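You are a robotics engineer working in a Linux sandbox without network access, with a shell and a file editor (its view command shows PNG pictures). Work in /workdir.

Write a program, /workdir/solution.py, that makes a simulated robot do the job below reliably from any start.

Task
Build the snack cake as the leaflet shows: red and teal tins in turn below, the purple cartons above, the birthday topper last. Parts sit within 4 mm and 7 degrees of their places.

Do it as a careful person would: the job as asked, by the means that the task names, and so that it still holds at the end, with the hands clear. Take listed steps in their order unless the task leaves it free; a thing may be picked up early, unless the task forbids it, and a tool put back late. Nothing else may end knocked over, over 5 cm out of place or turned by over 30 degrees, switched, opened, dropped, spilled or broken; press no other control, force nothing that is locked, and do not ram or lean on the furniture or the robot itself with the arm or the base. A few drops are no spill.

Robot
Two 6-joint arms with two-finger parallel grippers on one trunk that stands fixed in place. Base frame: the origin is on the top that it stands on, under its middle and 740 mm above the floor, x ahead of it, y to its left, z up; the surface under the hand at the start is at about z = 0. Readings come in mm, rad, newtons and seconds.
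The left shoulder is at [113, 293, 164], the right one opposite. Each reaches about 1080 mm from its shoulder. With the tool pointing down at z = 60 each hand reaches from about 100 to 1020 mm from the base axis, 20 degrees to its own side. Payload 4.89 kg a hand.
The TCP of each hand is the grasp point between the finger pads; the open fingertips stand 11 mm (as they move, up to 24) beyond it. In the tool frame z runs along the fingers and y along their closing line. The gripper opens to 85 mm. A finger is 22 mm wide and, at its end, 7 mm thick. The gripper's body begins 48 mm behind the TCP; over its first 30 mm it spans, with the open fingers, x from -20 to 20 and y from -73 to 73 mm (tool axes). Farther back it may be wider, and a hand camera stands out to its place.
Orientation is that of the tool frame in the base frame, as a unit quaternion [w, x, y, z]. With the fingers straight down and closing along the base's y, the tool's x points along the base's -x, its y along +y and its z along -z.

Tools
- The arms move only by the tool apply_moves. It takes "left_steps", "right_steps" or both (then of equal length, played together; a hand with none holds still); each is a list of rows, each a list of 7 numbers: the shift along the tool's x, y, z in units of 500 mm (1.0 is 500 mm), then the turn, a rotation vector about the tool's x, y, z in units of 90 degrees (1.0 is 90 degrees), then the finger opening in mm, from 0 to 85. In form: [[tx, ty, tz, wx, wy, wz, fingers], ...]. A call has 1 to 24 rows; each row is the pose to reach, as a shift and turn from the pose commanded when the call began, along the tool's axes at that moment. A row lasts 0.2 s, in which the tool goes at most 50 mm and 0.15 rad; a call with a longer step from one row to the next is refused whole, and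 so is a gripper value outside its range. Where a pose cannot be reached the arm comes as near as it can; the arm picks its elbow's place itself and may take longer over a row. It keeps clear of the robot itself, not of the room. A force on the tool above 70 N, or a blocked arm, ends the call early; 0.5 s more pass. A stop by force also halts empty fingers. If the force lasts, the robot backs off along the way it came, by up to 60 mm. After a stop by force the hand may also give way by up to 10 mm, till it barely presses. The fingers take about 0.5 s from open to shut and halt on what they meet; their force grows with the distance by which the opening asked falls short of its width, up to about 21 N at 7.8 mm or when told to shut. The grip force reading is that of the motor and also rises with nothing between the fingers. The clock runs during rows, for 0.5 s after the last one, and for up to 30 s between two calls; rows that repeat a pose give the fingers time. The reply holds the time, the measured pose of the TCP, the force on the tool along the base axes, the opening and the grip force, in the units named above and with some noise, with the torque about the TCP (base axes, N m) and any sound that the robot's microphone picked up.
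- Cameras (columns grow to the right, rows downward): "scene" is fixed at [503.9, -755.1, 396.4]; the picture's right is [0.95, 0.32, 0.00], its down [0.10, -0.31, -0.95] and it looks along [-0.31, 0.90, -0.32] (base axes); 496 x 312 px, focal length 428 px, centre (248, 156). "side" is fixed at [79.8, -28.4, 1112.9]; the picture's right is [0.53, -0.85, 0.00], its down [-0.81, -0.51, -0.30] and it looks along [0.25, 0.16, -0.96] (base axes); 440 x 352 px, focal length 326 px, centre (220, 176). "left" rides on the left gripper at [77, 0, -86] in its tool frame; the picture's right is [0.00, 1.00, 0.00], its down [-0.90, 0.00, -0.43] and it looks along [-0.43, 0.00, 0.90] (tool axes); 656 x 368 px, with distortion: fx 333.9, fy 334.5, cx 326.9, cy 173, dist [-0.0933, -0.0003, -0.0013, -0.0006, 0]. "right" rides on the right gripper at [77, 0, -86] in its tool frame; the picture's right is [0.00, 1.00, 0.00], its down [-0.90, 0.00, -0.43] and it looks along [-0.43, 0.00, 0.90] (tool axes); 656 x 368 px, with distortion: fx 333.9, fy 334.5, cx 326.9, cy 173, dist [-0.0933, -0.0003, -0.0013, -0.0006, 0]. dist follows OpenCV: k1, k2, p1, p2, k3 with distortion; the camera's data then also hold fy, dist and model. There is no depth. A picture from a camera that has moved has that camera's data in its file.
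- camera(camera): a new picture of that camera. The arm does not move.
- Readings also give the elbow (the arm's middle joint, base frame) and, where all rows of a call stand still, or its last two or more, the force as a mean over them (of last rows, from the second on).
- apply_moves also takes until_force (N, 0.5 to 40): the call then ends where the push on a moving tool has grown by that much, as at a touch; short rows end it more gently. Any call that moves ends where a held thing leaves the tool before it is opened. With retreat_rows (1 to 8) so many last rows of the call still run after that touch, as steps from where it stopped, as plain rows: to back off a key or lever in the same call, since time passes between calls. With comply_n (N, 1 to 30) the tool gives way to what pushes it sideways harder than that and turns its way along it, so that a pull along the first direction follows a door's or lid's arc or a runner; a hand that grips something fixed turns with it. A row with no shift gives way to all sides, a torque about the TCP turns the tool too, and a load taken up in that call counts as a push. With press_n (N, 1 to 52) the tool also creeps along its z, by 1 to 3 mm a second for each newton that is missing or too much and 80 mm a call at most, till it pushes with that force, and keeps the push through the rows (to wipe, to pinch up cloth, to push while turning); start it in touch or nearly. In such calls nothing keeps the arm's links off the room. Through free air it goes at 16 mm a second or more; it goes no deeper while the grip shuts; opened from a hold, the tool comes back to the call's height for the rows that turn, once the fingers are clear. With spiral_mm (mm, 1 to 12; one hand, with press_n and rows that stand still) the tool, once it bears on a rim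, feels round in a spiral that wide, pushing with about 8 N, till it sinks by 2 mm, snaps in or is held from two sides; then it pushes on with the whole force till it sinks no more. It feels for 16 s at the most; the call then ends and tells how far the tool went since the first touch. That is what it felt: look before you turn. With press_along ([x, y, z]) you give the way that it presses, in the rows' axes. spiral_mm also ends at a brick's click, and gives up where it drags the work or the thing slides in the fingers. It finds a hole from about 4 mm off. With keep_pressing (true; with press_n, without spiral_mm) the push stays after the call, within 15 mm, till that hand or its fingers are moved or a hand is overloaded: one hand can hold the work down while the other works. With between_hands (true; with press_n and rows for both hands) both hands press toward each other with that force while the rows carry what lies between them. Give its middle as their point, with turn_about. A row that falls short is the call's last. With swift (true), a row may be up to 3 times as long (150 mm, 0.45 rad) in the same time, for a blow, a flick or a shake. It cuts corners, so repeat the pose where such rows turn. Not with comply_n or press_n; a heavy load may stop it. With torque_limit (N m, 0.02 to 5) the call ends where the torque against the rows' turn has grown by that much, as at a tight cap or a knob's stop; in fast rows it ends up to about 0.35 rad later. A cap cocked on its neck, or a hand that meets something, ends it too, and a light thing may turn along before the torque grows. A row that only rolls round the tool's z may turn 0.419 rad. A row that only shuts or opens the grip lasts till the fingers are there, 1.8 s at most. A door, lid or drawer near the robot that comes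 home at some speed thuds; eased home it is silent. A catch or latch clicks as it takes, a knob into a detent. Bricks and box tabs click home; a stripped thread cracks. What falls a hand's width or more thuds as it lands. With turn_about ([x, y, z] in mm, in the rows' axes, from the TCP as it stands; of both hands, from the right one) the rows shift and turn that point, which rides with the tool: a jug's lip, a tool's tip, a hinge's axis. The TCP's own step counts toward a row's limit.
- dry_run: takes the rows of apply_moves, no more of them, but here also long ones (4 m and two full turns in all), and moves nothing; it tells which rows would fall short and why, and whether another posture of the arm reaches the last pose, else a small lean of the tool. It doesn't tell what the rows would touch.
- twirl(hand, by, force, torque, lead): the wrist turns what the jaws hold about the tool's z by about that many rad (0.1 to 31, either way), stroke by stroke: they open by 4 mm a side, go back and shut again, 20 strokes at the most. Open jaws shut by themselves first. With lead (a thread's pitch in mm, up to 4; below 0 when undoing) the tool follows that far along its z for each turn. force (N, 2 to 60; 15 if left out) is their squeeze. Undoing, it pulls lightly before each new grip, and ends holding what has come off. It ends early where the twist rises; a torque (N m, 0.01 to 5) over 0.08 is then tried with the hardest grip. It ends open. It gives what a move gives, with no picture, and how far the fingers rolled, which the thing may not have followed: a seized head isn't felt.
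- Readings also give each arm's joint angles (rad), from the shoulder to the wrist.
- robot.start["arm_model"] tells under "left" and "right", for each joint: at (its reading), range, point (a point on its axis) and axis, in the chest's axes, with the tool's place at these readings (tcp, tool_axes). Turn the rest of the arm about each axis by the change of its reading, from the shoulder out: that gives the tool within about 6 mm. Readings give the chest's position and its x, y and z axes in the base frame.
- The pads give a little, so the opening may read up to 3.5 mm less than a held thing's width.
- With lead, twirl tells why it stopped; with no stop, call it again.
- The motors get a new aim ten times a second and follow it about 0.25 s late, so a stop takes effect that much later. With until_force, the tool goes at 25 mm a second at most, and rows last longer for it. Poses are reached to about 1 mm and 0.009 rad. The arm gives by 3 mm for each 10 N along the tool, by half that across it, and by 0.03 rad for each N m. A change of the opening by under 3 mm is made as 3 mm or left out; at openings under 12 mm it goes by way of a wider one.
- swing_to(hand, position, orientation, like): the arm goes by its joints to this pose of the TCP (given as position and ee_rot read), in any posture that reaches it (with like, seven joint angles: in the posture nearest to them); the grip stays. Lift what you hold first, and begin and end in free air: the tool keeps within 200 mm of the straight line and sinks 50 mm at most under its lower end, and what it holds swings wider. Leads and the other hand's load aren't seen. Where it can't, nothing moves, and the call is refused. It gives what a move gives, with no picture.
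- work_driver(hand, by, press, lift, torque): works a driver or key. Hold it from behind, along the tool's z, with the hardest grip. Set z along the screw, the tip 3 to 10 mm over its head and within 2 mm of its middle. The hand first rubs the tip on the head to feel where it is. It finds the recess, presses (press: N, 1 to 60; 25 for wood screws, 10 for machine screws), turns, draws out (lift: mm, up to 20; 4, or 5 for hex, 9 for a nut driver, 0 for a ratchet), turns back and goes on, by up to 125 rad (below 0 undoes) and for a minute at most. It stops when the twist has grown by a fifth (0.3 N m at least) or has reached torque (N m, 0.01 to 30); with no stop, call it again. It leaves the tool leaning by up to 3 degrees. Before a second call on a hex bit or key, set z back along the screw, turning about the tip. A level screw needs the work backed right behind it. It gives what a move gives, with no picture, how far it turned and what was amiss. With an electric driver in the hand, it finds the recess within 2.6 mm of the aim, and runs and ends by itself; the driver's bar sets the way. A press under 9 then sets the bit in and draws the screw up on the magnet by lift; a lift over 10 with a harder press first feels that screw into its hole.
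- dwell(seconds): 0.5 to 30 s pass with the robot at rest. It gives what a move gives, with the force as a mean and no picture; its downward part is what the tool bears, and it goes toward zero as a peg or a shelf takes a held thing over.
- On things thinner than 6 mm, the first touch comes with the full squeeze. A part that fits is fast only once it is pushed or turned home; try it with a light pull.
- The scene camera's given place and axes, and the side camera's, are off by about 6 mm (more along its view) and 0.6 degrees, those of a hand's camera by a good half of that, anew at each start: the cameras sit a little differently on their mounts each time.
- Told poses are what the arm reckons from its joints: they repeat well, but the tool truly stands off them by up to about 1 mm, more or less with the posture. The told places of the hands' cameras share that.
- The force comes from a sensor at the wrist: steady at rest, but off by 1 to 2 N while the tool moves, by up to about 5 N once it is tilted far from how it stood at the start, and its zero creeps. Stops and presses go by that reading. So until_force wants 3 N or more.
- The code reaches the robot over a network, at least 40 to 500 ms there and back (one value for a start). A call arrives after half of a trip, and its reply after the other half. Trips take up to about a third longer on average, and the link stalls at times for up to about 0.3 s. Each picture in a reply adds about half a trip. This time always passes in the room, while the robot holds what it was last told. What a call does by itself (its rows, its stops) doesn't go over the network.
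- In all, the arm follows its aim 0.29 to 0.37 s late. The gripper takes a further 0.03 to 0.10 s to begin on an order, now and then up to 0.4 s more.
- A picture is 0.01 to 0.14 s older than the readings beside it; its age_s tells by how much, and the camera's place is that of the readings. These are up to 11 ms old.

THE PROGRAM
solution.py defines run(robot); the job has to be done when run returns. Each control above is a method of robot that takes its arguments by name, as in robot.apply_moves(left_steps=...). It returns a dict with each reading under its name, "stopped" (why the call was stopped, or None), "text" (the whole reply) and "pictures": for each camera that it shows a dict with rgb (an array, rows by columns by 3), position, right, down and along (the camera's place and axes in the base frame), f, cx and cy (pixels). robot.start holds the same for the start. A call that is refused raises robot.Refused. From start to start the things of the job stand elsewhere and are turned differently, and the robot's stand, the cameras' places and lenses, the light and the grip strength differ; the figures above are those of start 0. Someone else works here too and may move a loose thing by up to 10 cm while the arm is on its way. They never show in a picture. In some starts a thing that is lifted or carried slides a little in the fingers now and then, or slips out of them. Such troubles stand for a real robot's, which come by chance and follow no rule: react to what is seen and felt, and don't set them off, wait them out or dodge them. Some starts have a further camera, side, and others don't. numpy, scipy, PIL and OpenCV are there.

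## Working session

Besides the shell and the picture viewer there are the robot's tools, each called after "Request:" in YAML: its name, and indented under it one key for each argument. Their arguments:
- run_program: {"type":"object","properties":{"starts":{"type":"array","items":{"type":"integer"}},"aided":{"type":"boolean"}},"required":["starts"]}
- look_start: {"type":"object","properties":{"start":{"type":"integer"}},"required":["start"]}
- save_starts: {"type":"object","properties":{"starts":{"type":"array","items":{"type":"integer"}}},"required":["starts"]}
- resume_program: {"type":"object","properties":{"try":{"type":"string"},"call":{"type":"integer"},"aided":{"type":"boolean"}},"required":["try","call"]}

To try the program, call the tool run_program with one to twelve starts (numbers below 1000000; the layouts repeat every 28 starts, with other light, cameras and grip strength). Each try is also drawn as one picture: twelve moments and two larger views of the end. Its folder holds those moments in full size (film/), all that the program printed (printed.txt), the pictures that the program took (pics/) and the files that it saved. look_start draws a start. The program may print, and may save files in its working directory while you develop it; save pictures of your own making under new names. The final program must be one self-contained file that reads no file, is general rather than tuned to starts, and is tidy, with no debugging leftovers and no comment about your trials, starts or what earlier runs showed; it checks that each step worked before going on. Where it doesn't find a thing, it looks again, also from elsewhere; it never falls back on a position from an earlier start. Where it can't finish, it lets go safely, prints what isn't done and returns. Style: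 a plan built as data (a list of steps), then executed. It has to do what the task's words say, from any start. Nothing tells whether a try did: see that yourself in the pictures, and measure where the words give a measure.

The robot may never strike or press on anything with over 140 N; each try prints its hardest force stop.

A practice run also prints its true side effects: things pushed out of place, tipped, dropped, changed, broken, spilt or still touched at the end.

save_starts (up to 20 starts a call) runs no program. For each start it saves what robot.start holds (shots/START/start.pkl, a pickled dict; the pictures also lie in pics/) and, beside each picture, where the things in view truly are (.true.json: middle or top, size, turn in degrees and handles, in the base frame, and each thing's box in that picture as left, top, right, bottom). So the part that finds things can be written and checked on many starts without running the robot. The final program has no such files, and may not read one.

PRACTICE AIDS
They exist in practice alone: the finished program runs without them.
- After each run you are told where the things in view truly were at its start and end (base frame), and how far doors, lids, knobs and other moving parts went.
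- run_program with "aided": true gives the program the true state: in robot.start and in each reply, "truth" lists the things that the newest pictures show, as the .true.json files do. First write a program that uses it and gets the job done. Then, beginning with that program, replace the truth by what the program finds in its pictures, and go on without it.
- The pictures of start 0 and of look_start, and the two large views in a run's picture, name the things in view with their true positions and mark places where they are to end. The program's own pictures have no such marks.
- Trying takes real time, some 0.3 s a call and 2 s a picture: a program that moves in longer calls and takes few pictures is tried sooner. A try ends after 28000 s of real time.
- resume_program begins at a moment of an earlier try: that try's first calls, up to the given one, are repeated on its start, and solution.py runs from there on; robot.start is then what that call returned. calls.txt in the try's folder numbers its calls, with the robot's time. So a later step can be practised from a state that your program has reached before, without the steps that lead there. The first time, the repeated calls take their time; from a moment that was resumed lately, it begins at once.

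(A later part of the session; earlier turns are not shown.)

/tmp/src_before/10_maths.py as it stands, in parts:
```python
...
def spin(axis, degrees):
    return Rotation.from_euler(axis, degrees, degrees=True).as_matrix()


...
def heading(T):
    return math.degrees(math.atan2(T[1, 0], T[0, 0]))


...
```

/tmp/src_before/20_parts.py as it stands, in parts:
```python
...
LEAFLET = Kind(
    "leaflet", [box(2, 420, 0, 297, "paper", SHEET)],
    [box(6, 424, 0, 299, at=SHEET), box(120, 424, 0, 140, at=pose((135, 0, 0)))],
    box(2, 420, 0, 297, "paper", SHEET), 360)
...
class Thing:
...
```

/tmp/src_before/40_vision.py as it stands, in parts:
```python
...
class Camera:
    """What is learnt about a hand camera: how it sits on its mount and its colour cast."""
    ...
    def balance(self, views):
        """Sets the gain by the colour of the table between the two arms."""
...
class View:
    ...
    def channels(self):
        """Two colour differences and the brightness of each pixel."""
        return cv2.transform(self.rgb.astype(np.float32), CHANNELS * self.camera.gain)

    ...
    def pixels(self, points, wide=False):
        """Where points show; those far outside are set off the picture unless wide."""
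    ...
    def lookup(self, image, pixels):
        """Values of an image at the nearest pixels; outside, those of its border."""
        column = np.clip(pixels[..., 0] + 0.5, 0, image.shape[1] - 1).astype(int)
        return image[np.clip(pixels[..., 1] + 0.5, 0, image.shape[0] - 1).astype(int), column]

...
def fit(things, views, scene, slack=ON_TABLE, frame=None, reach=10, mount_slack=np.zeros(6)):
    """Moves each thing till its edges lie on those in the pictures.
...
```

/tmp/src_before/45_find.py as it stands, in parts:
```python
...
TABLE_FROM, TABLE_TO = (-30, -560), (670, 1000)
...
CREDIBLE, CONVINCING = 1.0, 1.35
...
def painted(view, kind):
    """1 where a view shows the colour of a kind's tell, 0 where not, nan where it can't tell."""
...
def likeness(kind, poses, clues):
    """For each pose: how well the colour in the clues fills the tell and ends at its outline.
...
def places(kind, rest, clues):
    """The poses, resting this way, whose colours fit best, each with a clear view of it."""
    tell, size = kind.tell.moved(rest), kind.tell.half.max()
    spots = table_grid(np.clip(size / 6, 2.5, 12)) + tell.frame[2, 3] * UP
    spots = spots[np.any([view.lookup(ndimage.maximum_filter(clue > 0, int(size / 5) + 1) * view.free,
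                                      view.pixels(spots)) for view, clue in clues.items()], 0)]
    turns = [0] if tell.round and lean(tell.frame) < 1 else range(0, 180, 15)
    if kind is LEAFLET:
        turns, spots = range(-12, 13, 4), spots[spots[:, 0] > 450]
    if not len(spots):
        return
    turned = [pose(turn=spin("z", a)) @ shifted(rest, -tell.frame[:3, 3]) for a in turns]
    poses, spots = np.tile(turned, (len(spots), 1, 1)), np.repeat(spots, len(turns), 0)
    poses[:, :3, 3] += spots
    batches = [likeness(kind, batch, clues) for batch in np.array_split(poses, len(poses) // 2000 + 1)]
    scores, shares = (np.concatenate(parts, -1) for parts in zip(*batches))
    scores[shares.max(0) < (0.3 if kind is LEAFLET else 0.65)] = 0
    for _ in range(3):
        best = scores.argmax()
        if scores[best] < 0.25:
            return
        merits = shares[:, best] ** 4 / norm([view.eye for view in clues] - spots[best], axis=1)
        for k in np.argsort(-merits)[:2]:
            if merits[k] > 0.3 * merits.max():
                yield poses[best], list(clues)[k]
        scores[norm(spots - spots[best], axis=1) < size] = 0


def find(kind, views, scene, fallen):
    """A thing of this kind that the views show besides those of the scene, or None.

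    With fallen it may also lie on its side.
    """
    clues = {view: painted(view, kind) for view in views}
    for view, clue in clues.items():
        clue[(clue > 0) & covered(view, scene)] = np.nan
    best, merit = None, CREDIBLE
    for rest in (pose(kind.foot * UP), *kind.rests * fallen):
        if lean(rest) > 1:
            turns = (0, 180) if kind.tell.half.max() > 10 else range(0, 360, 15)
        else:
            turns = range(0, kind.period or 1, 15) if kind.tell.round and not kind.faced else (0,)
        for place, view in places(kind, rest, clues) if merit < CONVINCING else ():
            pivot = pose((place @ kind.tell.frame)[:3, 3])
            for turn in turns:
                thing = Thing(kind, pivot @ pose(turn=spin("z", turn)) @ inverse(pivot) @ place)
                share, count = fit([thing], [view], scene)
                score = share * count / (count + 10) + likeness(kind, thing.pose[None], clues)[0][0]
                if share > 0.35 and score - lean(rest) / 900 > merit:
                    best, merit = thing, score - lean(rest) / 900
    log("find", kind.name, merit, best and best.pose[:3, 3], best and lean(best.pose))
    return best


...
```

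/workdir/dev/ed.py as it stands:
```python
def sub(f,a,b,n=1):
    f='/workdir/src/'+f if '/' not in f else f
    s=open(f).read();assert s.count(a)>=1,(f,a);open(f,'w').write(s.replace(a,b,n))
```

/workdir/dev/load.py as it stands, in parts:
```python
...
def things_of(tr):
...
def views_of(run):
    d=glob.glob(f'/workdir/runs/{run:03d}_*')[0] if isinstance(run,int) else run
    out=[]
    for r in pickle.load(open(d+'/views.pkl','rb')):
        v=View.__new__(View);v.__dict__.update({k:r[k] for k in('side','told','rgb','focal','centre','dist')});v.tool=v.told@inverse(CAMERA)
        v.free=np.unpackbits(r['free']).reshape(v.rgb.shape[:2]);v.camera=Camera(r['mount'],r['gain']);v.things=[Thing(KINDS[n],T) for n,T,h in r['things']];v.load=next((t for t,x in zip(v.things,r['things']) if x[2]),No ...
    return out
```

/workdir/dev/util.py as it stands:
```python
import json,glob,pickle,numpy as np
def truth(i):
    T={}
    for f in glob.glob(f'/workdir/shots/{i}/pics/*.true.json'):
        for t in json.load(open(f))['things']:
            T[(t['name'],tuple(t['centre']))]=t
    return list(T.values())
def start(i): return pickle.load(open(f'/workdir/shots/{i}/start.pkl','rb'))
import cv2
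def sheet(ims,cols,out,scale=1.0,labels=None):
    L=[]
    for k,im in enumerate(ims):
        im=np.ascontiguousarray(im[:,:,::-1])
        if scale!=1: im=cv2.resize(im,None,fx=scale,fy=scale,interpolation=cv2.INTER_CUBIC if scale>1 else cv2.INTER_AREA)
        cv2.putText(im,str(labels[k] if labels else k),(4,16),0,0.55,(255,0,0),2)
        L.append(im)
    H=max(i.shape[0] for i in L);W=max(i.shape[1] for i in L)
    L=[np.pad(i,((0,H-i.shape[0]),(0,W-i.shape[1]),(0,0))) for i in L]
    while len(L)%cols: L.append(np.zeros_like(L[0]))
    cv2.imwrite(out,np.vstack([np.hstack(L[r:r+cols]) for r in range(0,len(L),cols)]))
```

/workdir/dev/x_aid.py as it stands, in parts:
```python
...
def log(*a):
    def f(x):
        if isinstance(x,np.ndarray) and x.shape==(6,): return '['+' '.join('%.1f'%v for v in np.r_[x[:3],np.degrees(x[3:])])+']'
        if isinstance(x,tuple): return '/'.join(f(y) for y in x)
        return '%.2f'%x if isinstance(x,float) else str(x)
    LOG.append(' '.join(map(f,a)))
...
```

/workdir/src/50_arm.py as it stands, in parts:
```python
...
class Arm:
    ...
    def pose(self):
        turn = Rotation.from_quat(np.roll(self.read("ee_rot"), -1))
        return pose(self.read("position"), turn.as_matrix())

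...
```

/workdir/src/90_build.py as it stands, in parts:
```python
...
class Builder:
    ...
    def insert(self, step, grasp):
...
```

```bash
cd /workdir && ls runs/040_start10 runs/040_start10/film | head -30; grep -n "" runs/040_start10/log.txt | sed -n '/== middle/,$p' | cut -c1-190
```

```text
runs/040_start10:
calls.txt
film
film.png
log.txt
pics
printed.txt
solution.py
views.pkl

runs/040_start10/film:
00_0s.png
01_27s.png
02_71s.png
03_93s.png
04_115s.png
05_148s.png
06_197s.png
07_253s.png
08_315s.png
09_390s.png
10_517s.png
11_624s.png
143:== middle tier True left 2.89 0.00 378.30 #66
144:  see middle tier 0.98/653 [0.7 1.3 -0.0 0.0 0.0 0.3] #67
145:  see middle tier 0.07/746 [5.4 3.7 -0.0 0.0 0.0 1.8]
146:gone middle tier [314.45 -18.48  -0.41]
147:TROUBLE the part is not between the fingers #68
148:find middle tier 1.00 None None #69
149:find middle tier 1.69 [216.56 -24.98  -0.02] 0.00
150:== middle tier True left 3.00 0.00 406.30 #70
151:  see carton 0.89/88 [0.1 -3.5 -0.0 0.0 0.0 0.9]
152:  see middle tier 0.98/655 [0.8 1.3 -0.3 0.0 0.0 0.1] #71
153:  see carton 1.00/62 [0.7 -0.6 -0.0 0.0 0.0 -0.3]
154:  see middle tier 0.84/771 [0.5 -0.0 -0.2 0.0 0.0 0.1]
155:  gap 26.00 31.8 #72
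156:  see middle tier 0.84/741 [-0.0 0.1 -0.0 0.0 0.0 -0.0]
157:  gripped [217.92 -23.15  -0.53] -7.93
158:TROUBLE the left arm was stopped: stopped in row 13 (left hand): the held thing left the tool; the commanded pose is now the measured one
159:  load 0.01 [0.0 0.0 0.0 0.0 0.0 0.0] 0.1 #73
160:  load 0.04 [0.0 0.0 0.0 0.0 0.0 0.0] 0.1 #74
161:  load -0.00 [0.0 0.0 0.0 0.0 0.0 0.0] 0.1 #75
162:  down [0.9 0.6 -2.4 -0.0 -0.2 -0.1] #76
163:  see middle tier 0.02/725 [-7.0 -4.8 -0.0 0.0 0.0 11.2]
164:gone middle tier [510. 460.   0.]
165:TROUBLE no arm can bring the middle tier to its place #77
166:find middle tier 1.00 None None #78
167:find middle tier 1.00 None None #79 #80
168:find middle tier 1.00 None None #81 #82 #83
169:gone topper [355.69 464.38   4.69]
170:find middle tier 1.00 None None
171:find topper 1.00 None None #84 #85 #86 #87
172:find middle tier 1.00 None None
173:find topper 1.00 None None #88 #89 #90
174:TROUBLE the left arm was stopped: stopped in row 3 (left hand): the arm was blocked; the commanded pose is now the measured one #91
175:find middle tier 1.00 None None
176:find topper 1.09 [351.27 467.78   4.96] 0.00 #92
177:find middle tier 1.00 None None #93 #94
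178:find middle tier 1.00 None None #95 #96 #97
179:find middle tier 1.00 None None #98 #99 #100 #101
180:find middle tier 1.00 None None #102 #103 #104 #105
181:find middle tier 1.00 None None
182:TROUBLE can't find the middle tier #106
183:find middle tier 1.00 None None #107
184:find middle tier 1.00 None None
185:TROUBLE the left arm was stopped: stopped in row 12 (left hand): the arm was blocked; the commanded pose is now the measured one
186:END ['middle tier', 'carton', 'carton', 'carton', 'carton', 'top tier', 'topper'] 623.50
```

View /workdir/runs/040_start10/film.png

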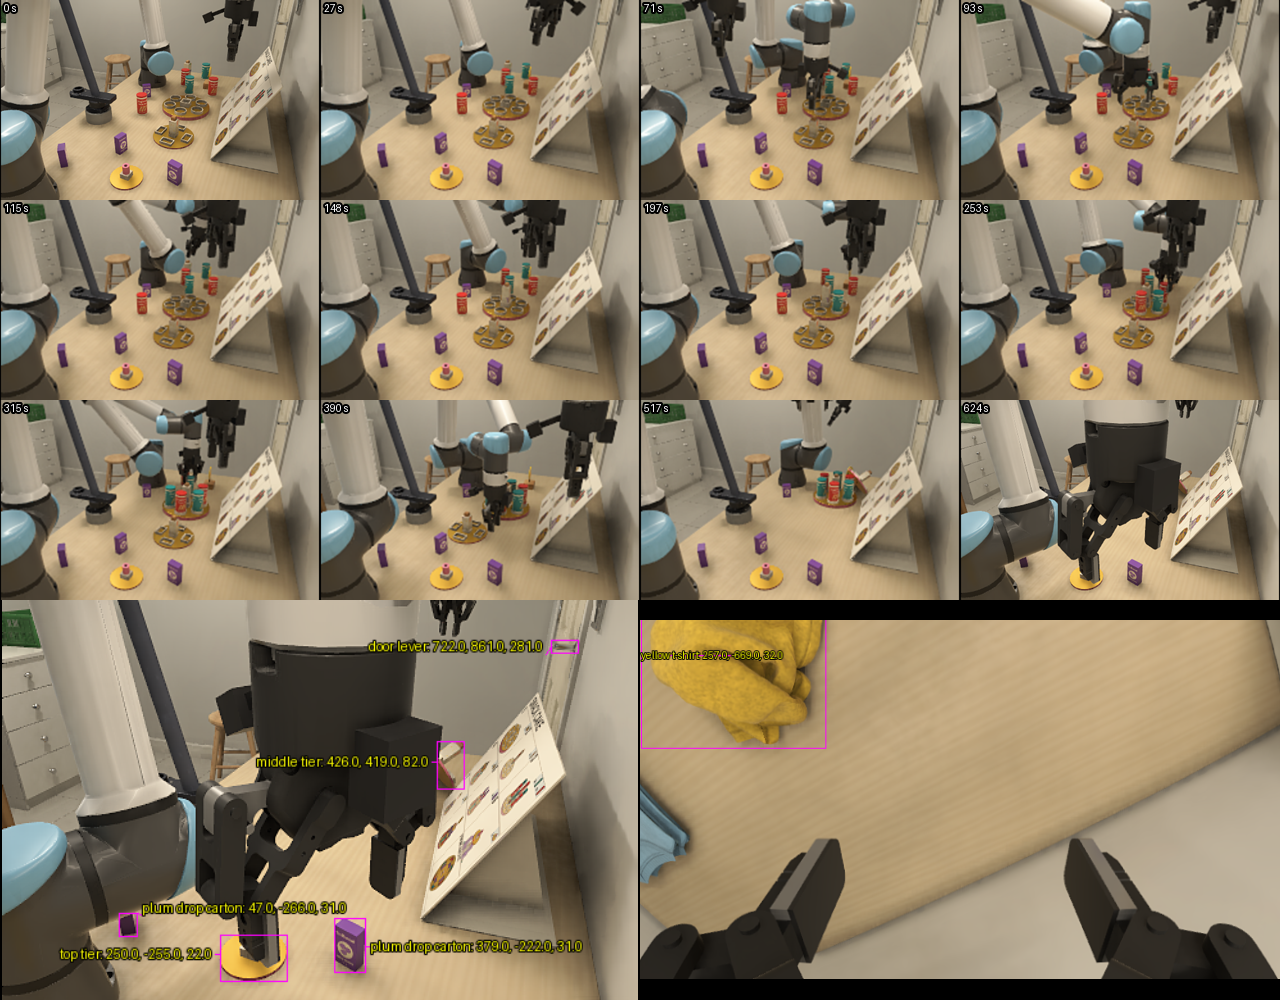

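```bash
cd /workdir/dev && cat > shw.py <<'E'
from load import *
# usage: shw.py RUN_start idx... ; contact sheet of hand views
V=views_of('/workdir/runs/'+sys.argv[1]);L=[]
for a in sys.argv[2:]:
    L+=list(range(int(a.split('-')[0]),int(a.split('-')[-1])+1))
sheet([V[k].rgb for k in L],3 if len(L)>4 else 2,'/tmp/a.png',1 if len(L)<=12 else .66,L)
E
python shw.py 040_start10 63-66 72-79; sed -n '1,3p' ../runs/040_start10/calls.txt | cut -c1-250; awk 'NR>=205 && NR<=250' ../runs/040_start10/calls.txt | cut -c1-200
```

```text
1 1.8 s apply_moves
2 3.7 s apply_moves
3 5.6 s apply_moves
205 430.9 s camera
206 434.5 s apply_moves
207 434.7 s camera
208 437.8 s apply_moves
209 438.0 s camera
210 439.8 s apply_moves
211 442.7 s apply_moves
212 442.9 s camera
213 446.3 s apply_moves
214 446.5 s camera
215 449.0 s apply_moves
216 449.2 s camera
217 453.6 s apply_moves
218 453.8 s camera
219 456.6 s apply_moves
220 456.8 s camera
221 463.7 s apply_moves
222 466.0 s apply_moves
223 466.2 s camera
224 471.9 s apply_moves
225 473.7 s apply_moves
226 474.0 s camera
227 479.3 s apply_moves
228 479.5 s camera
229 484.1 s apply_moves
230 484.4 s camera
231 489.9 s apply_moves
232 491.2 s apply_moves
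233 491.4 s camera
234 494.4 s apply_moves
235 494.6 s camera
236 499.7 s apply_moves
237 500.0 s camera
238 506.9 s apply_moves
239 508.2 s apply_moves
240 508.4 s camera
241 513.2 s apply_moves
242 513.4 s camera
243 517.0 s apply_moves
244 517.2 s camera
245 518.8 s apply_moves
246 521.2 s apply_moves
247 521.4 s camera
248 525.8 s apply_moves
249 526.0 s camera
250 530.3 s apply_moves
```

View /tmp/a.png

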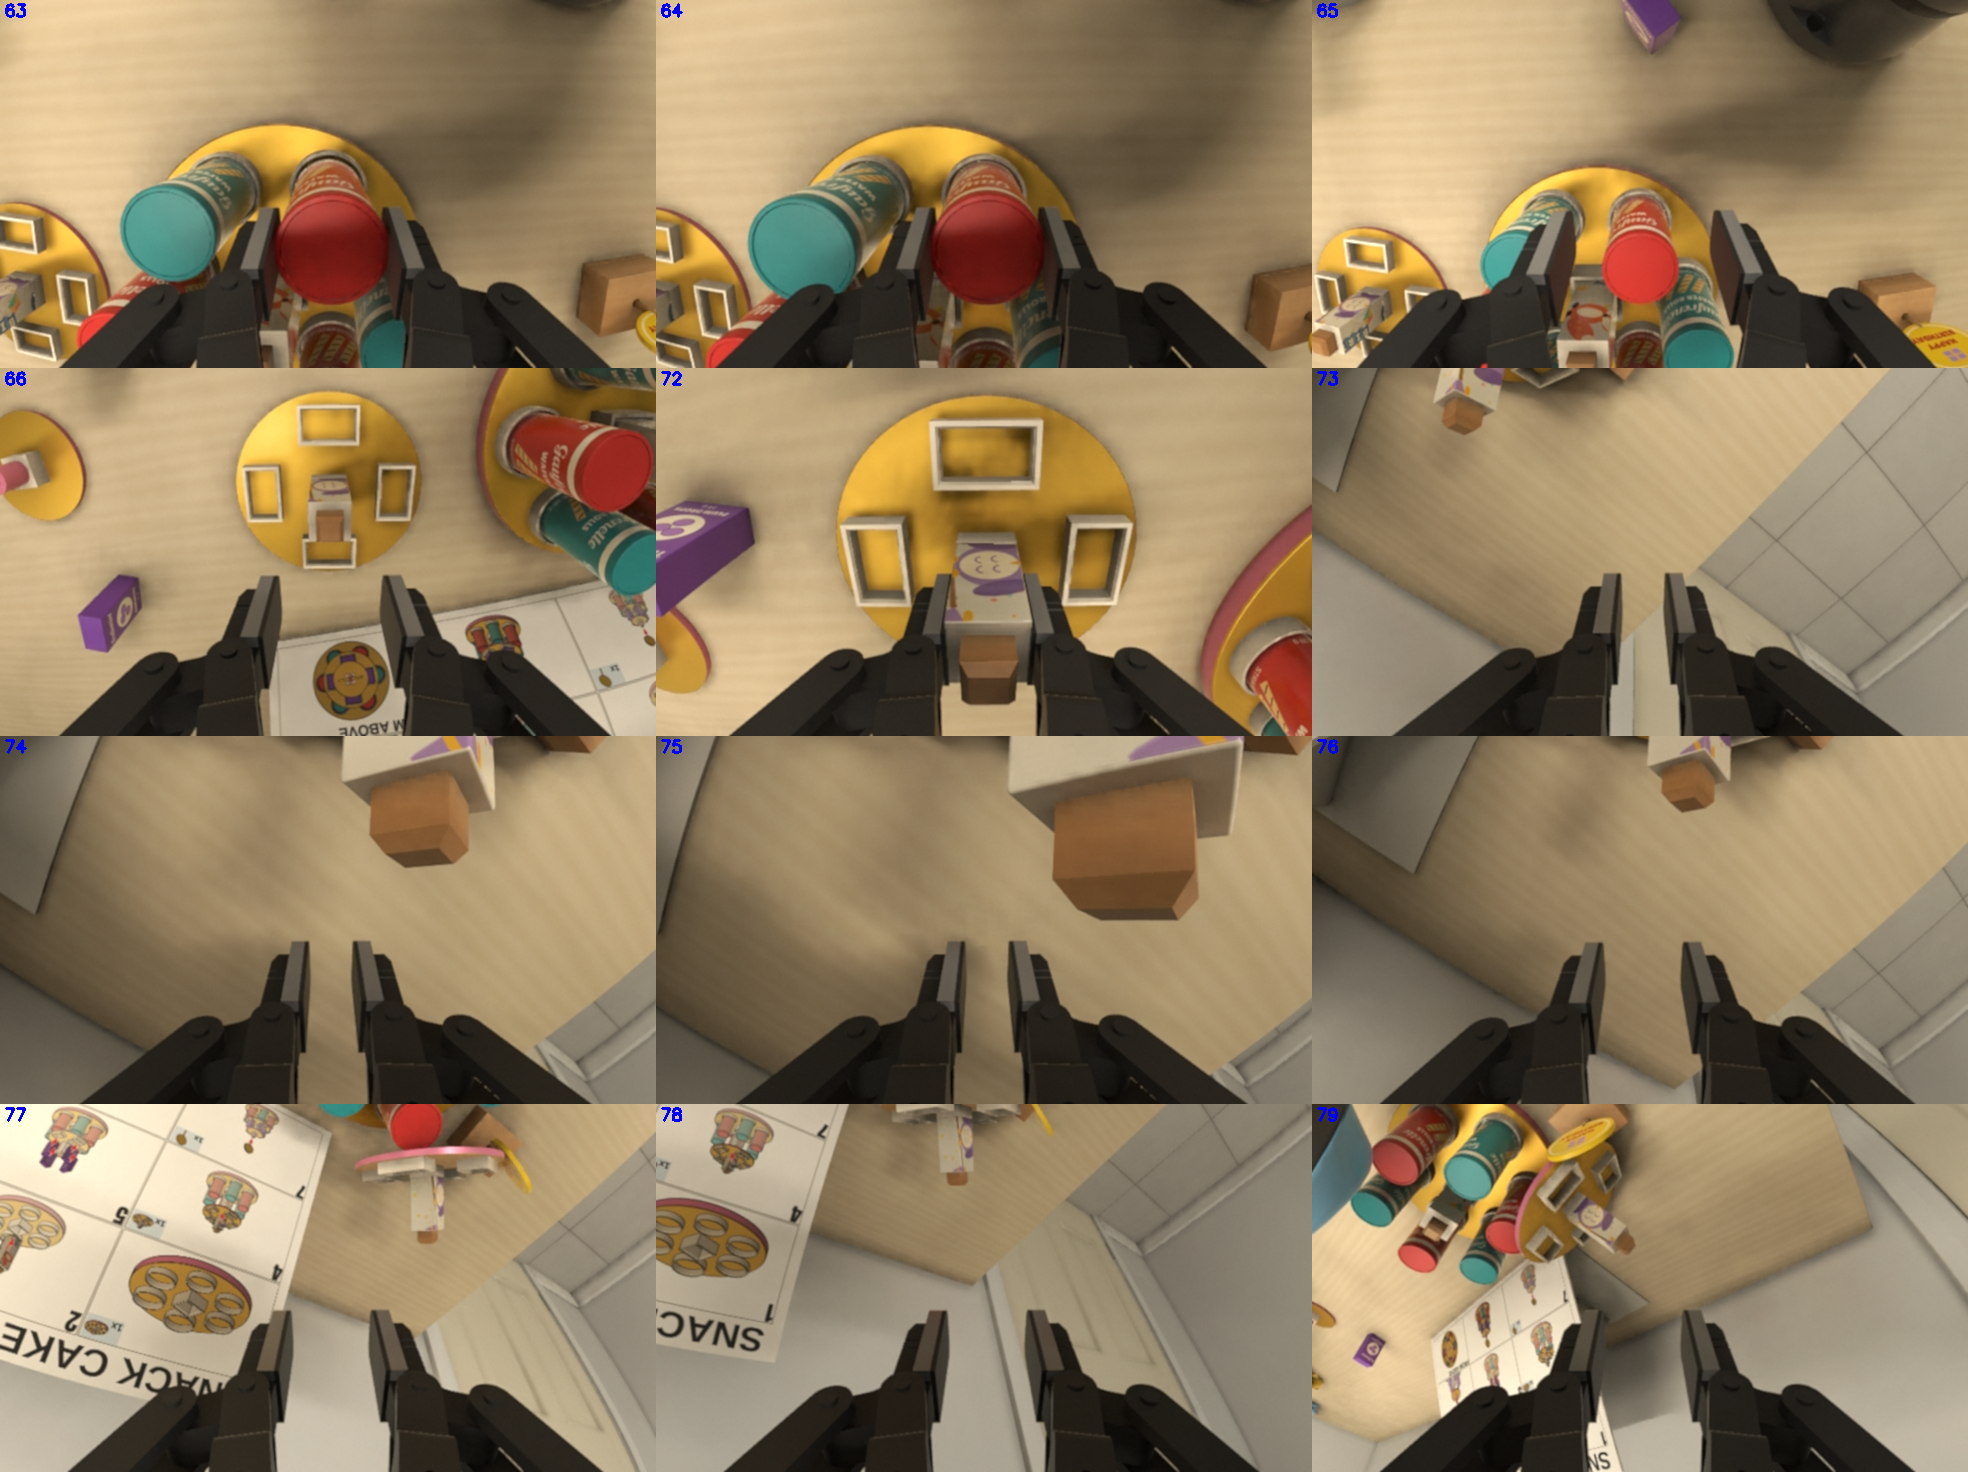

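```bash
cd /workdir && awk 'NR>=196 && NR<=206' runs/040_start10/calls.txt; ls runs/040_start10/pics | sed -n '68,82p'; cat > solution.py <<'E'
import numpy as np
def run(robot):
    s=robot.start
    print(s['text'][:900])
    robot.camera(camera='left');robot.camera(camera='scene')
    for k in range(3):
        r=robot.dwell(seconds=0.5);print(r['clock'],r['left_position'],r['left_finger_gap'],r['left_grasp_force'],r['left_force'])
    r=robot.camera(camera='left');r=robot.camera(camera='scene')
    for t in r['truth']:
        if 'tier' in t['name'] or 'board' in t['name']: print(t)
E
```

```text
196 412.0 s apply_moves
197 412.3 s camera
198 414.1 s apply_moves
199 418.9 s apply_moves
200 419.2 s camera
201 421.6 s apply_moves
202 421.8 s camera
203 427.0 s apply_moves
204 430.7 s apply_moves
205 430.9 s camera
206 434.5 s apply_moves
103_left.png
107_left.json
107_left.png
110_left.json
110_left.png
114_left.json
114_left.png
117_left.json
117_left.png
120_left.json
120_left.png
122_left.json
122_left.png
126_left.json
126_left.png
```

Request:
resume_program:
  try: "040_start10"
  call: 203
  aided: true

```text
start 10: the program ran to its end; ended at 432 s after 7 calls; force stops 0; side effects: cake tier is still touched; picture: runs/041_start10/film.png
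truly, at the start (base frame, mm): round cake board middle [301.0, 197.0, 19.0], turned -94.0 degrees; square pillar middle [218.0, 548.0, 52.0], turned -110.0 degrees; red wafer roll tin middle [145.0, 94.0, 45.0], turned 131.0 degrees; teal wafer roll tin middle [562.0, 421.0, 45.0], turned -3.0 degrees; red wafer roll tin middle [233.0, 442.0, 45.0], turned 45.0 degrees; teal wafer roll tin middle [277.0, 350.0, 45.0], turned -157.0 degrees; red wafer roll tin middle [386.0, 369.0, 45.0], turned -47.0 degrees; teal wafer roll tin middle [315.0, 570.0, 45.0], turned 6.0 degrees; middle tier middle [314.0, -20.0, 42.0], turned -99.0 degrees; plum drop carton middle [98.0, 253.0, 31.0], turned -147.0 degrees; plum drop carton middle [181.0, -155.0, 31.0], turned 75.0 degrees; plum drop carton middle [379.0, -222.0, 31.0], turned -19.0 degrees; plum drop carton middle [47.0, -266.0, 31.0], turned -52.0 degrees; top tier middle [250.0, -255.0, 22.0], turned -95.0 degrees; birthday topper middle [354.0, 464.0, 57.0], turned -90.0 degrees; ceiling light switch rocker middle [684.0, 550.0, 403.0], turned to 7.0 degrees (shut -7.0, open 7.0)
truly, at the end (base frame, mm): round cake board middle [313.0, 268.0, 19.0], turned -89.0 degrees; square pillar middle [314.0, 270.0, 69.0], turned -89.0 degrees; red wafer roll tin middle [371.0, 302.0, 61.0], turned 178.0 degrees; teal wafer roll tin middle [255.0, 233.0, 61.0], turned -2.0 degrees; red wafer roll tin middle [254.0, 301.0, 61.0], turned 45.0 degrees; teal wafer roll tin middle [312.0, 335.0, 61.0], turned -172.0 degrees; red wafer roll tin middle [314.0, 200.0, 61.0], turned -47.0 degrees; teal wafer roll tin middle [372.0, 235.0, 60.0], turned 8.0 degrees; middle tier middle [322.0, 197.0, 154.0], turned -96.0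 degrees; plum drop carton middle [98.0, 253.0, 31.0], turned -147.0 degrees; plum drop carton middle [181.0, -155.0, 31.0], turned 75.0 degrees; plum drop carton middle [379.0, -222.0, 31.0], turned -19.0 degrees; plum drop carton middle [47.0, -266.0, 31.0], turned -52.0 degrees; top tier middle [250.0, -255.0, 22.0], turned -95.0 degrees; birthday topper middle [354.0, 464.0, 57.0], turned -90.0 degrees; leaflet middle [544.0, 110.0, 133.0], turned -88.0 degrees
truly, parts that move: ceiling light switch rocker turns from -7 (shut) to 7 (open) degrees: 7 at the start, 7 to 7 on the way, 7 at the end
clock: 427.0
left_position: [323.8, 201.3, 206.1]
left_ee_rot: [-0.002, 0.049, 0.999, -0.003]
left_force: [0.1, -3.1, 0.8]
left_moment: [0.08, 0.02, 0.0]
left_finger_gap: 19.6
left_grasp_force: 0.9
left_joint angles: [0.284, -0.389, 0.0, 2.243, 1.85, 1.564, 0.187]
left_elbow: [-97.1, 459.1, 557.0]
right_position: [351.1, -346.6, 310.8]
right_ee_rot: [0.001, 0.11, 0.994, 0.002]
right_force: [-0.5, -0.5, -0.2]
right_moment: [0.06, -0.06, 0.01]
right_finger_gap: 85.1
right_grasp_force: 0.0
right_joint angles: [-0.22, -0.553, 0.0, 2.054, 1.503, 1.566, 0.0]
right_elbow: [-157.0, -364.1, 526.1]
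left joints allow a turn about the tool's z of: [3.142, -2.793]
chest position: [0.2, -0.2, 163.9]
chest axes: [[1.0, 0.0001, 0.0], [-0.0001, 1.0, 0.0], [0.0, 0.0, 1.0]]
stopped in row 13 (left hand): the held thing left the tool; the commanded pose is now the measured one
428.9 [323.9, 200.9, 206.5] 19.6 0.6 [0.0, -2.6, 0.8]
430.3 [323.9, 200.9, 206.5] 19.6 1.2 [0.1, -2.5, 0.6]
431.5 [323.9, 200.9, 206.4] 19.6 0.6 [0.0, -2.6, 0.7]
{'name': 'round cake board', 'centre': [313.0, 268.0, 19.0], 'size': [200.0, 200.0, 38.0], 'yaw': -89.0, 'tilt': 0, 'foot_top_z': [0.0, 38.0]}
{'name': 'middle tier', 'centre': [322.0, 197.0, 154.0], 'size': [144.0, 144.0, 83.0], 'yaw': -96.0, 'tilt': 4, 'foot_top_z': [107.0, 201.0]}
{'name': 'top tier', 'centre': [250.0, -255.0, 22.0], 'size': [92.0, 92.0, 44.0], 'yaw': -95.0, 'tilt': 0, 'foot_top_z': [0.0, 44.0]}
```

```bash
cd /workdir/dev && python shw.py 040_start6 0-17; head -c 1500 ../runs/040_start6/log.txt; python - <<'E'
from util import truth
for i in (6,34): print([t for t in truth(i) if t['name']=='leaflet'])
E
```

```text
strength [17.8, 17.5] #0 #1 #2 #3 #4 #5 #6 #7
find leaflet 1.00 None None
find board 1.73 [352.43 506.51  -0.66] 0.00
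find middle tier 1.51 [443.88 292.13  -0.09] 0.00
find top tier 1.79 [147.85 128.65  -0.01] 0.00
find red tin 1.62 [108.87 574.34  -0.08] 0.00
find teal tin 1.31 [248.83 813.2   -0.04] 0.00
find red tin 1.30 [163.86 808.34  -0.05] 0.00
find teal tin 1.29 [599.66 757.58   0.02] 0.00
find red tin 1.09 [373.01 850.62  -0.04] 0.00
find teal tin 1.28 [462.37 732.22  -0.04] 0.00
find topper 1.43 [357.86 718.21   4.97] 0.00
find carton 1.62 [480.74 176.35  -0.05] 0.00
find carton 1.49 [290.57 198.37  -0.07] 0.00
find carton 1.48 [222.49 331.21  -0.03] 0.00
find carton 1.17 [152.82 305.64  -0.05] 0.00
find pillar 1.52 [182.48 622.2    0.  ] 0.00 #8 #9 #10
find leaflet 1.00 None None #11 #12 #13
find leaflet 1.00 None None #14
find leaflet 1.00 None None #15
find leaflet 1.00 None None #16 #17
find leaflet 1.00 None None #18 #19 #20
find leaflet 1.00 None None #21 #22 #23 #24
find leaflet 1.00 None None #25 #26 #27 #28
find leaflet 1.00 None None
TROUBLE can't find the leaflet
strength [17.0, 16.6] #29
find leaflet 1.00 None None #30
find leaflet 1.00 None None #31 #32
find leaflet 1.00 None None #33 #34 #35
find leaflet 1.00 None None #36 #37 #38 #39
find leaflet 1.00 None None #40 #41 #42 #43
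find leaflet 1.00 None None
TROUBLE can't find the leaflet
strength [17.1, 16.8] #44
find leaflet 1.00 None None #45
find leaflet 1.00 None None #46 #47
find leaflet 1.00 None N[]
[]
```

View /tmp/a.png

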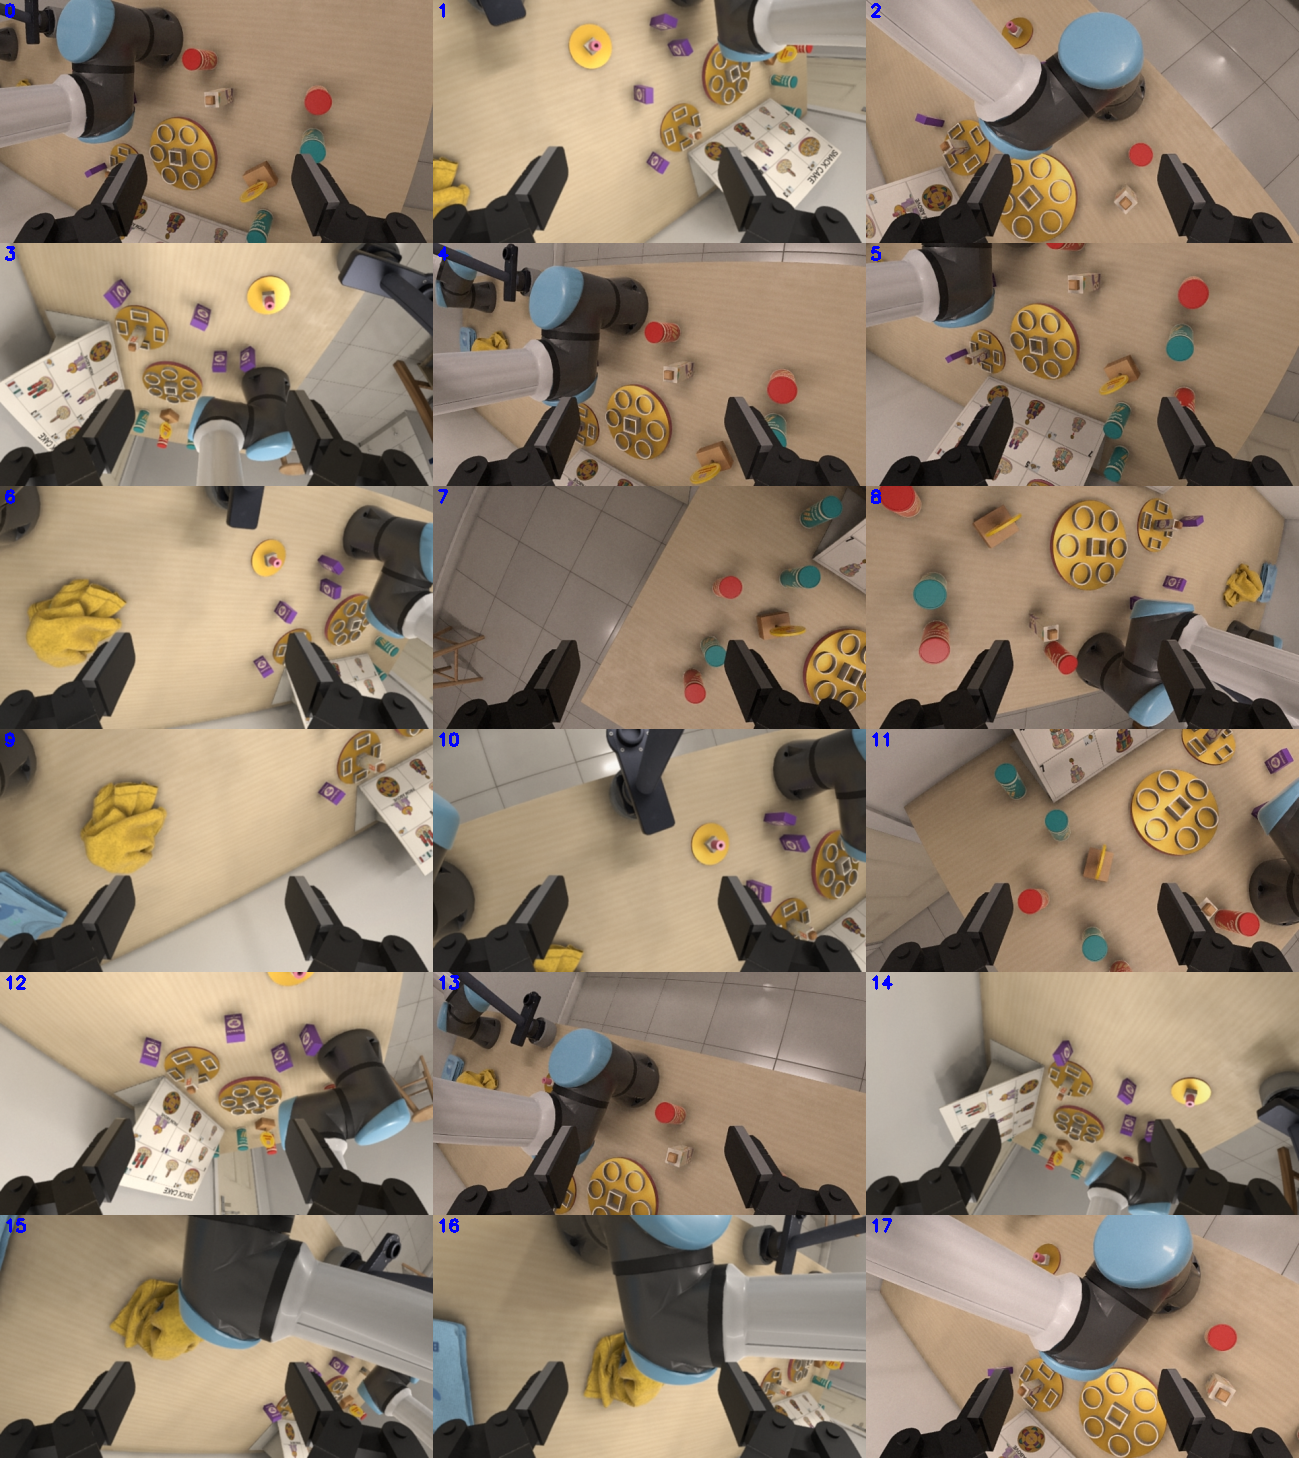

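```bash
cd /workdir/dev && cat > /tmp/s.py <<'E'
import sys;sys.path.insert(0,'/workdir/dev')
from load import *
import load
load.log=print
V=views_of('/workdir/runs/040_start6');cams={v.side:v.camera for v in V[:15]}
W=V[:14]
for v in W: v.camera=cams[v.side]
print({k:c.gain for k,c in cams.items()})
ims=[]
for k in (1,3,5,11,12,9):
    v=W[k];p=painted(v,LEAFLET);im=v.rgb.copy();im[p>0]=(0,255,0);im[np.isnan(p)]//=3;ims.append(im)
sheet(ims,3,'/tmp/a.png')
clues={v:painted(v,LEAFLET) for v in W}
for place,view in places(LEAFLET,pose(),clues):
    t=Thing(LEAFLET,place);s=fit([t],[view],[]);print(W.index(view),place[:3,3],heading(place),t.pose[:3,3],heading(t.pose),s,likeness(LEAFLET,t.pose[None],clues)[0])
for k,(x,y) in ((1,(560,230)),(3,(60,210)),(11,(330,30)),(5,(300,330))):
    c=np.median(W[k].channels()[y-20:y+20,x-20:x+20].reshape(-1,3),0);print(k,c[:2]/(c[2]+5),c[2])
E
OMP_NUM_THREADS=1 python /tmp/s.py
```

```text
{'left': array([0.87, 1.  , 1.13]), 'right': array([0.92, 1.  , 1.1 ])}
12 [500.8 580.    0. ] 0.0 [530.89 590.7    0.2 ] 0.14791337479841224 (0.2875816993464052, 153) [0.38]
1 [500.8 580.    0. ] 0.0 [529.21 592.28   0.14] -0.18913632536001873 (0.4107142857142857, 112) [0.38]
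12 [538.31 337.61   0.  ] 12.0 [531.63 343.1    0.02] 0.028856857305956198 (0.19895287958115182, 191) [0.34]
3 [538.31 337.61   0.  ] 12.0 [532.29 338.63  -0.01] -0.00403882779684892 (0.2553191489361702, 141) [0.35]
8 [ 428.97 -564.83    0.  ] 4.0 [ 429.01 -564.86    0.  ] 13.513494269900095 (0.041666666666666664, 24) [0.35]
1 [-0.02 -0.02] 192.62134
3 [-0.03 -0.03] 201.37311
11 [-0.03 -0.04] 149.8151
5 [-0.03 -0.04] 127.21978
```

View /tmp/a.png

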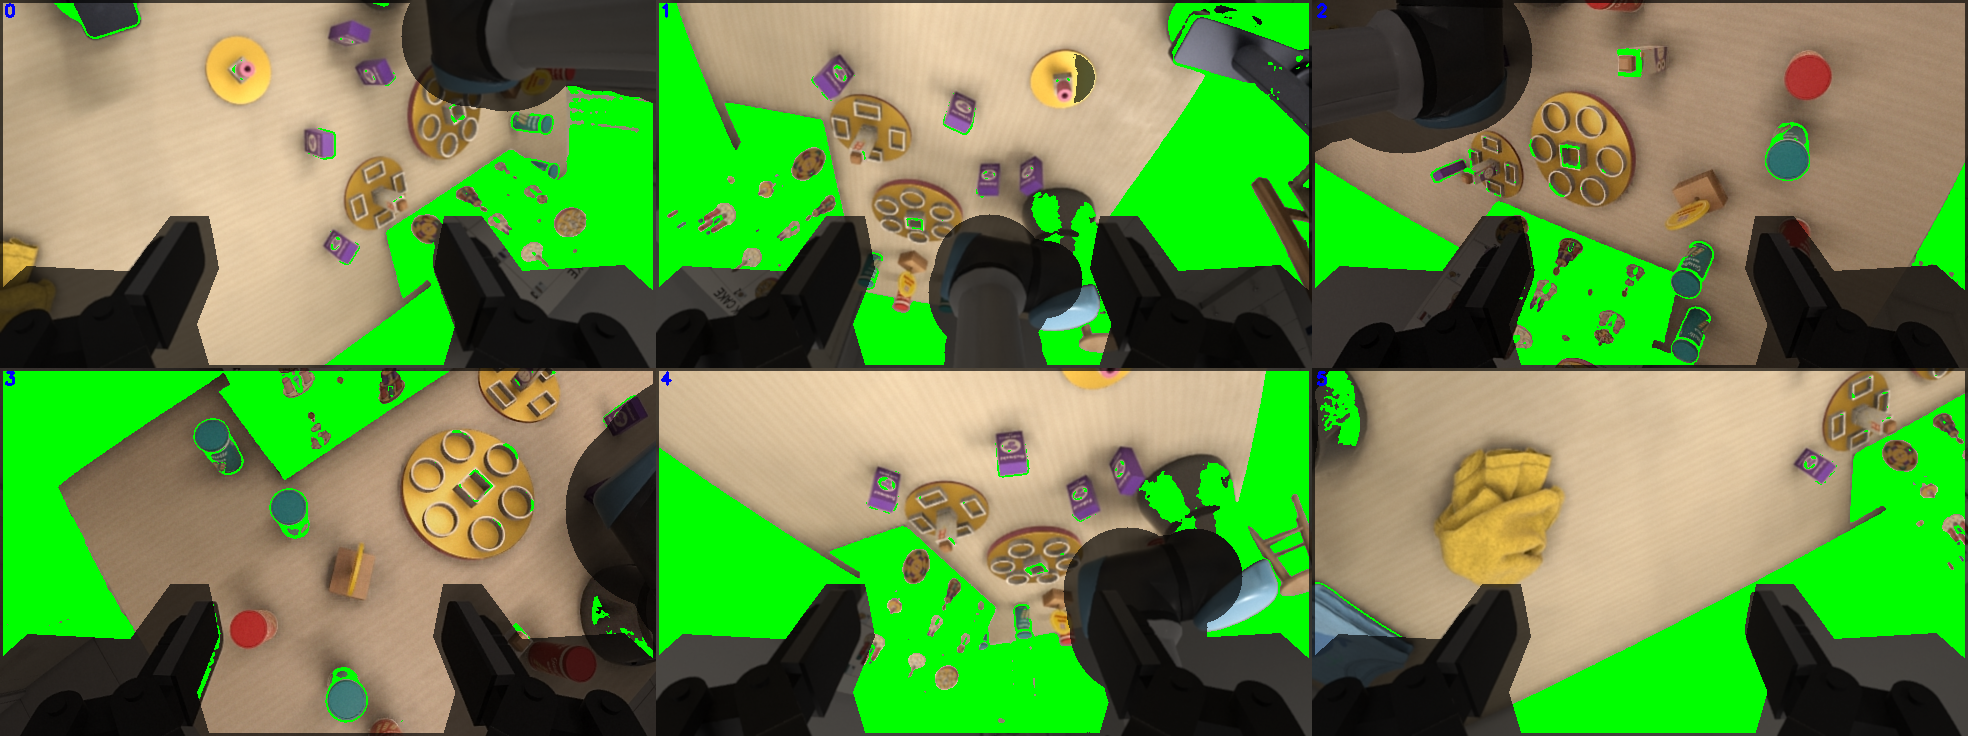

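```bash
cd /workdir/dev && python - <<'E'
from ed import sub
f='45_find.py'
sub(f,'''    if kind is LEAFLET:
        turns, spots = range(-12, 13, 4), spots[spots[:, 0] > 450]
''','')
sub(f,'(0.3 if kind is LEAFLET else 0.65)','0.65')
sub(f,'''def find(kind,''','''def find_leaflet(clues):
    """The leaflet, by the strip of table that its foot covers in every view; or None."""
    x, y = np.meshgrid(np.arange(380, 700, 4.0), np.arange(TABLE_FROM[1], TABLE_TO[1], 4.0))
    spots = np.dstack([x, y, 0 * x])
    shown = np.array([view.lookup(clue, view.pixels(spots)) for view, clue in clues.items()])
    paper = np.nansum(2 * shown - 1, 0) / (np.isfinite(shown).sum(0) + 0.2)
    offsets = np.dstack(np.meshgrid(np.arange(-100, 101, 4.0), np.arange(-260, 261, 4.0), 0.0))
    best, merit = None, 0.5
    for turn in np.arange(-10, 10.1, 1):
        depth, side, _ = np.moveaxis(offsets @ spin("z", turn), 2, 0)
        near = (abs(depth) < 40) & (abs(side) < 250)
        strip = near * np.where((depth > 0) & (abs(side) < 210), 1.0, -1.0) / near.sum()
        scores = cv2.filter2D(paper.astype(np.float32), -1, strip, borderType=cv2.BORDER_CONSTANT)
        scores[x > 620] = 0
        if scores.max() > merit:
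            best = Thing(LEAFLET, pose(spots.reshape(-1, 3)[scores.argmax()], spin("z", turn)))
            merit = scores.max()
    log("find leaflet", merit, best and best.pose[:3, 3], best and heading(best.pose))
    return best


def find(kind,''')
sub(f,'''    best, merit = None, CREDIBLE
''','''    if kind is LEAFLET:
        return find_leaflet(clues)
    best, merit = None, CREDIBLE
''')
E
cat > t_leaf.py <<'E'
from load import *
import load,re
for d in sorted(glob.glob('/workdir/runs/*/views.pkl')):
    d=d[:-10]
    try: V=views_of(d)
    except Exception as e: continue
    if len(V)<8: continue
    i=int(d.split('start')[1]);cams={v.side:v.camera for v in V[:15]}
    W=V[:8]
    for v in W: v.camera=Camera(pose(),cams[v.side].gain)
    for s in cams:
        c=Camera();c.balance([v for v in W if v.side==s] or W)
        for v in W:
            if v.side==s: v.camera=c
    out=[];load.log=lambda *a:out.append(a)
    t0=time.time();find(LEAFLET,W,[],False)
    tr=[t for j in (i%28,i%28+28) if j<40 for t in things_of(truth(j)) if t.kind is LEAFLET]
    old=next((t for t in V[-1].things if t.kind is LEAFLET),None)
    print(d[-11:],*out[0][1:],'true',*[(t.pose[:2,3].round(),round(heading(t.pose))) for t in tr[:1]],'old',old and old.pose[:2,3].round(),f'{time.time()-t0:.1f}s')
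E
OMP_NUM_THREADS=1 python t_leaf.py
```

```text
/009_start1 0.75955284 [524. 100.   0.] 0.0 true (array([528., 100.]), 0) old [528. 100.] 0.2s
/010_start1 0.7253288 [528.  96.   0.] 0.0 true (array([528., 100.]), 0) old [528. 100.] 0.2s
/023_start1 0.75998974 [524. 100.   0.] 0.0 true (array([528., 100.]), 0) old [528. 100.] 0.2s
/025_start0 0.7323797 [520.  -8.   0.] 0.0 true (array([517.,  -6.]), -1) old None 0.2s
025_start58 0.7527065 [524.  40.   0.] -3.0000000000000004 true (array([524.,  41.]), -2) old None 0.2s
025_start59 0.74450487 [520.  40.   0.] -3.0000000000000004 true (array([520.,  37.]), -3) old None 0.2s
025_start60 0.7241741 [512.  -8.   0.] 2.0 true (array([512., -12.]), 2) old None 0.2s
025_start61 0.78803146 [536. -16.   0.] 0.0 true (array([536., -12.]), 0) old None 0.2s
025_start62 0.62325805 [528. 488.   0.] 0.0 true old None 0.2s
025_start65 0.74514055 [532. 396.   0.] 0.0 true old None 0.2s
025_start66 0.7145786 [444. 104.   0.] 2.0 true (array([448., 107.]), 2) old None 0.2s
025_start67 0.73592913 [528. 420.   0.] -1.0 true old None 0.2s
025_start69 0.6335744 [520. 492.   0.] 0.0 true old None 0.2s
025_start74 0.7153378 [500. 296.   0.] 6.000000000000001 true old None 0.2s
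025_start82 0.7408424 [540.  12.   0.] -1.0 true old None 0.2s
/033_start0 0.7005399 [520.  -4.   0.] 0.0 true (array([517.,  -6.]), -1) old [518. -13.] 0.2s
/033_start3 0.689127 [520.  36.   0.] -3.0000000000000004 true (array([520.,  37.]), -3) old [520.  36.] 0.2s
/038_start0 0.69932467 [520.  -4.   0.] 0.0 true (array([517.,  -6.]), -1) old [518. -13.] 0.2s
/038_start1 0.70481205 [528. 104.   0.] 0.0 true (array([528., 100.]), 0) old [532. 105.] 0.2s
/038_start3 0.6907274 [520.  36.   0.] -3.0000000000000004 true (array([520.,  37.]), -3) old [522.  39.] 0.2s
/039_start1 0.70526886 [528. 100.   0.] 0.0 true (array([528., 100.]), 0) old [532. 105.] 0.2s
039_start57 0.6804847 [524.  96.   0.] 0.0 true (array([528., 100.]), 0) old [527.  99.] 0.2s
040_start10 0.6815816 [444. 180.   0.] 2.0 true (array([448., 107.]), 2) old [449. 107.] 0.2s
040_start13 0.61049783 [528. 488.   0.] 0.0 true old [535. 501.] 0.2s
040_start17 0.67278767 [476.  52.   0.] 0.0 true old [477.  48.] 0.2s
/040_start4 0.70490795 [516.  -8.   0.] 2.0 true (array([512., -12.]), 2) old [515. -11.] 0.2s
/040_start5 0.70144224 [532.  -4.   0.] 0.0 true (array([536., -12.]), 0) old [534. -12.] 0.2s
/040_start6 0.7339467 [528. 492.   0.] 0.0 true old None 0.2s
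```

```bash
cd /workdir/dev && cat > /tmp/s.py <<'E'
import sys;sys.path.insert(0,'/workdir/dev')
from load import *
import load
load.log=print
V=views_of('/workdir/runs/040_start10');cams={v.side:v.camera for v in V[:15]}
W=V[:8]
for v in W: v.camera=Camera(pose(),cams[v.side].gain)
x, y = np.meshgrid(np.arange(380, 700, 2.0), np.arange(-300,600, 2.0));spots = np.dstack([x, y, 0 * x])
ims=[]
for v in W:
    p=painted(v,LEAFLET);s=v.lookup(p,v.pixels(spots));im=v.lookup(v.rgb,v.pixels(spots)).copy();im[s>0]=(0,255,0);im[np.isnan(s)]//=3;im[[203-105,203+105]]=(255,0,0);ims.append(im)
sheet(ims,8,'/tmp/a.png')
E
OMP_NUM_THREADS=1 python /tmp/s.py
```

```text
(no output)
```

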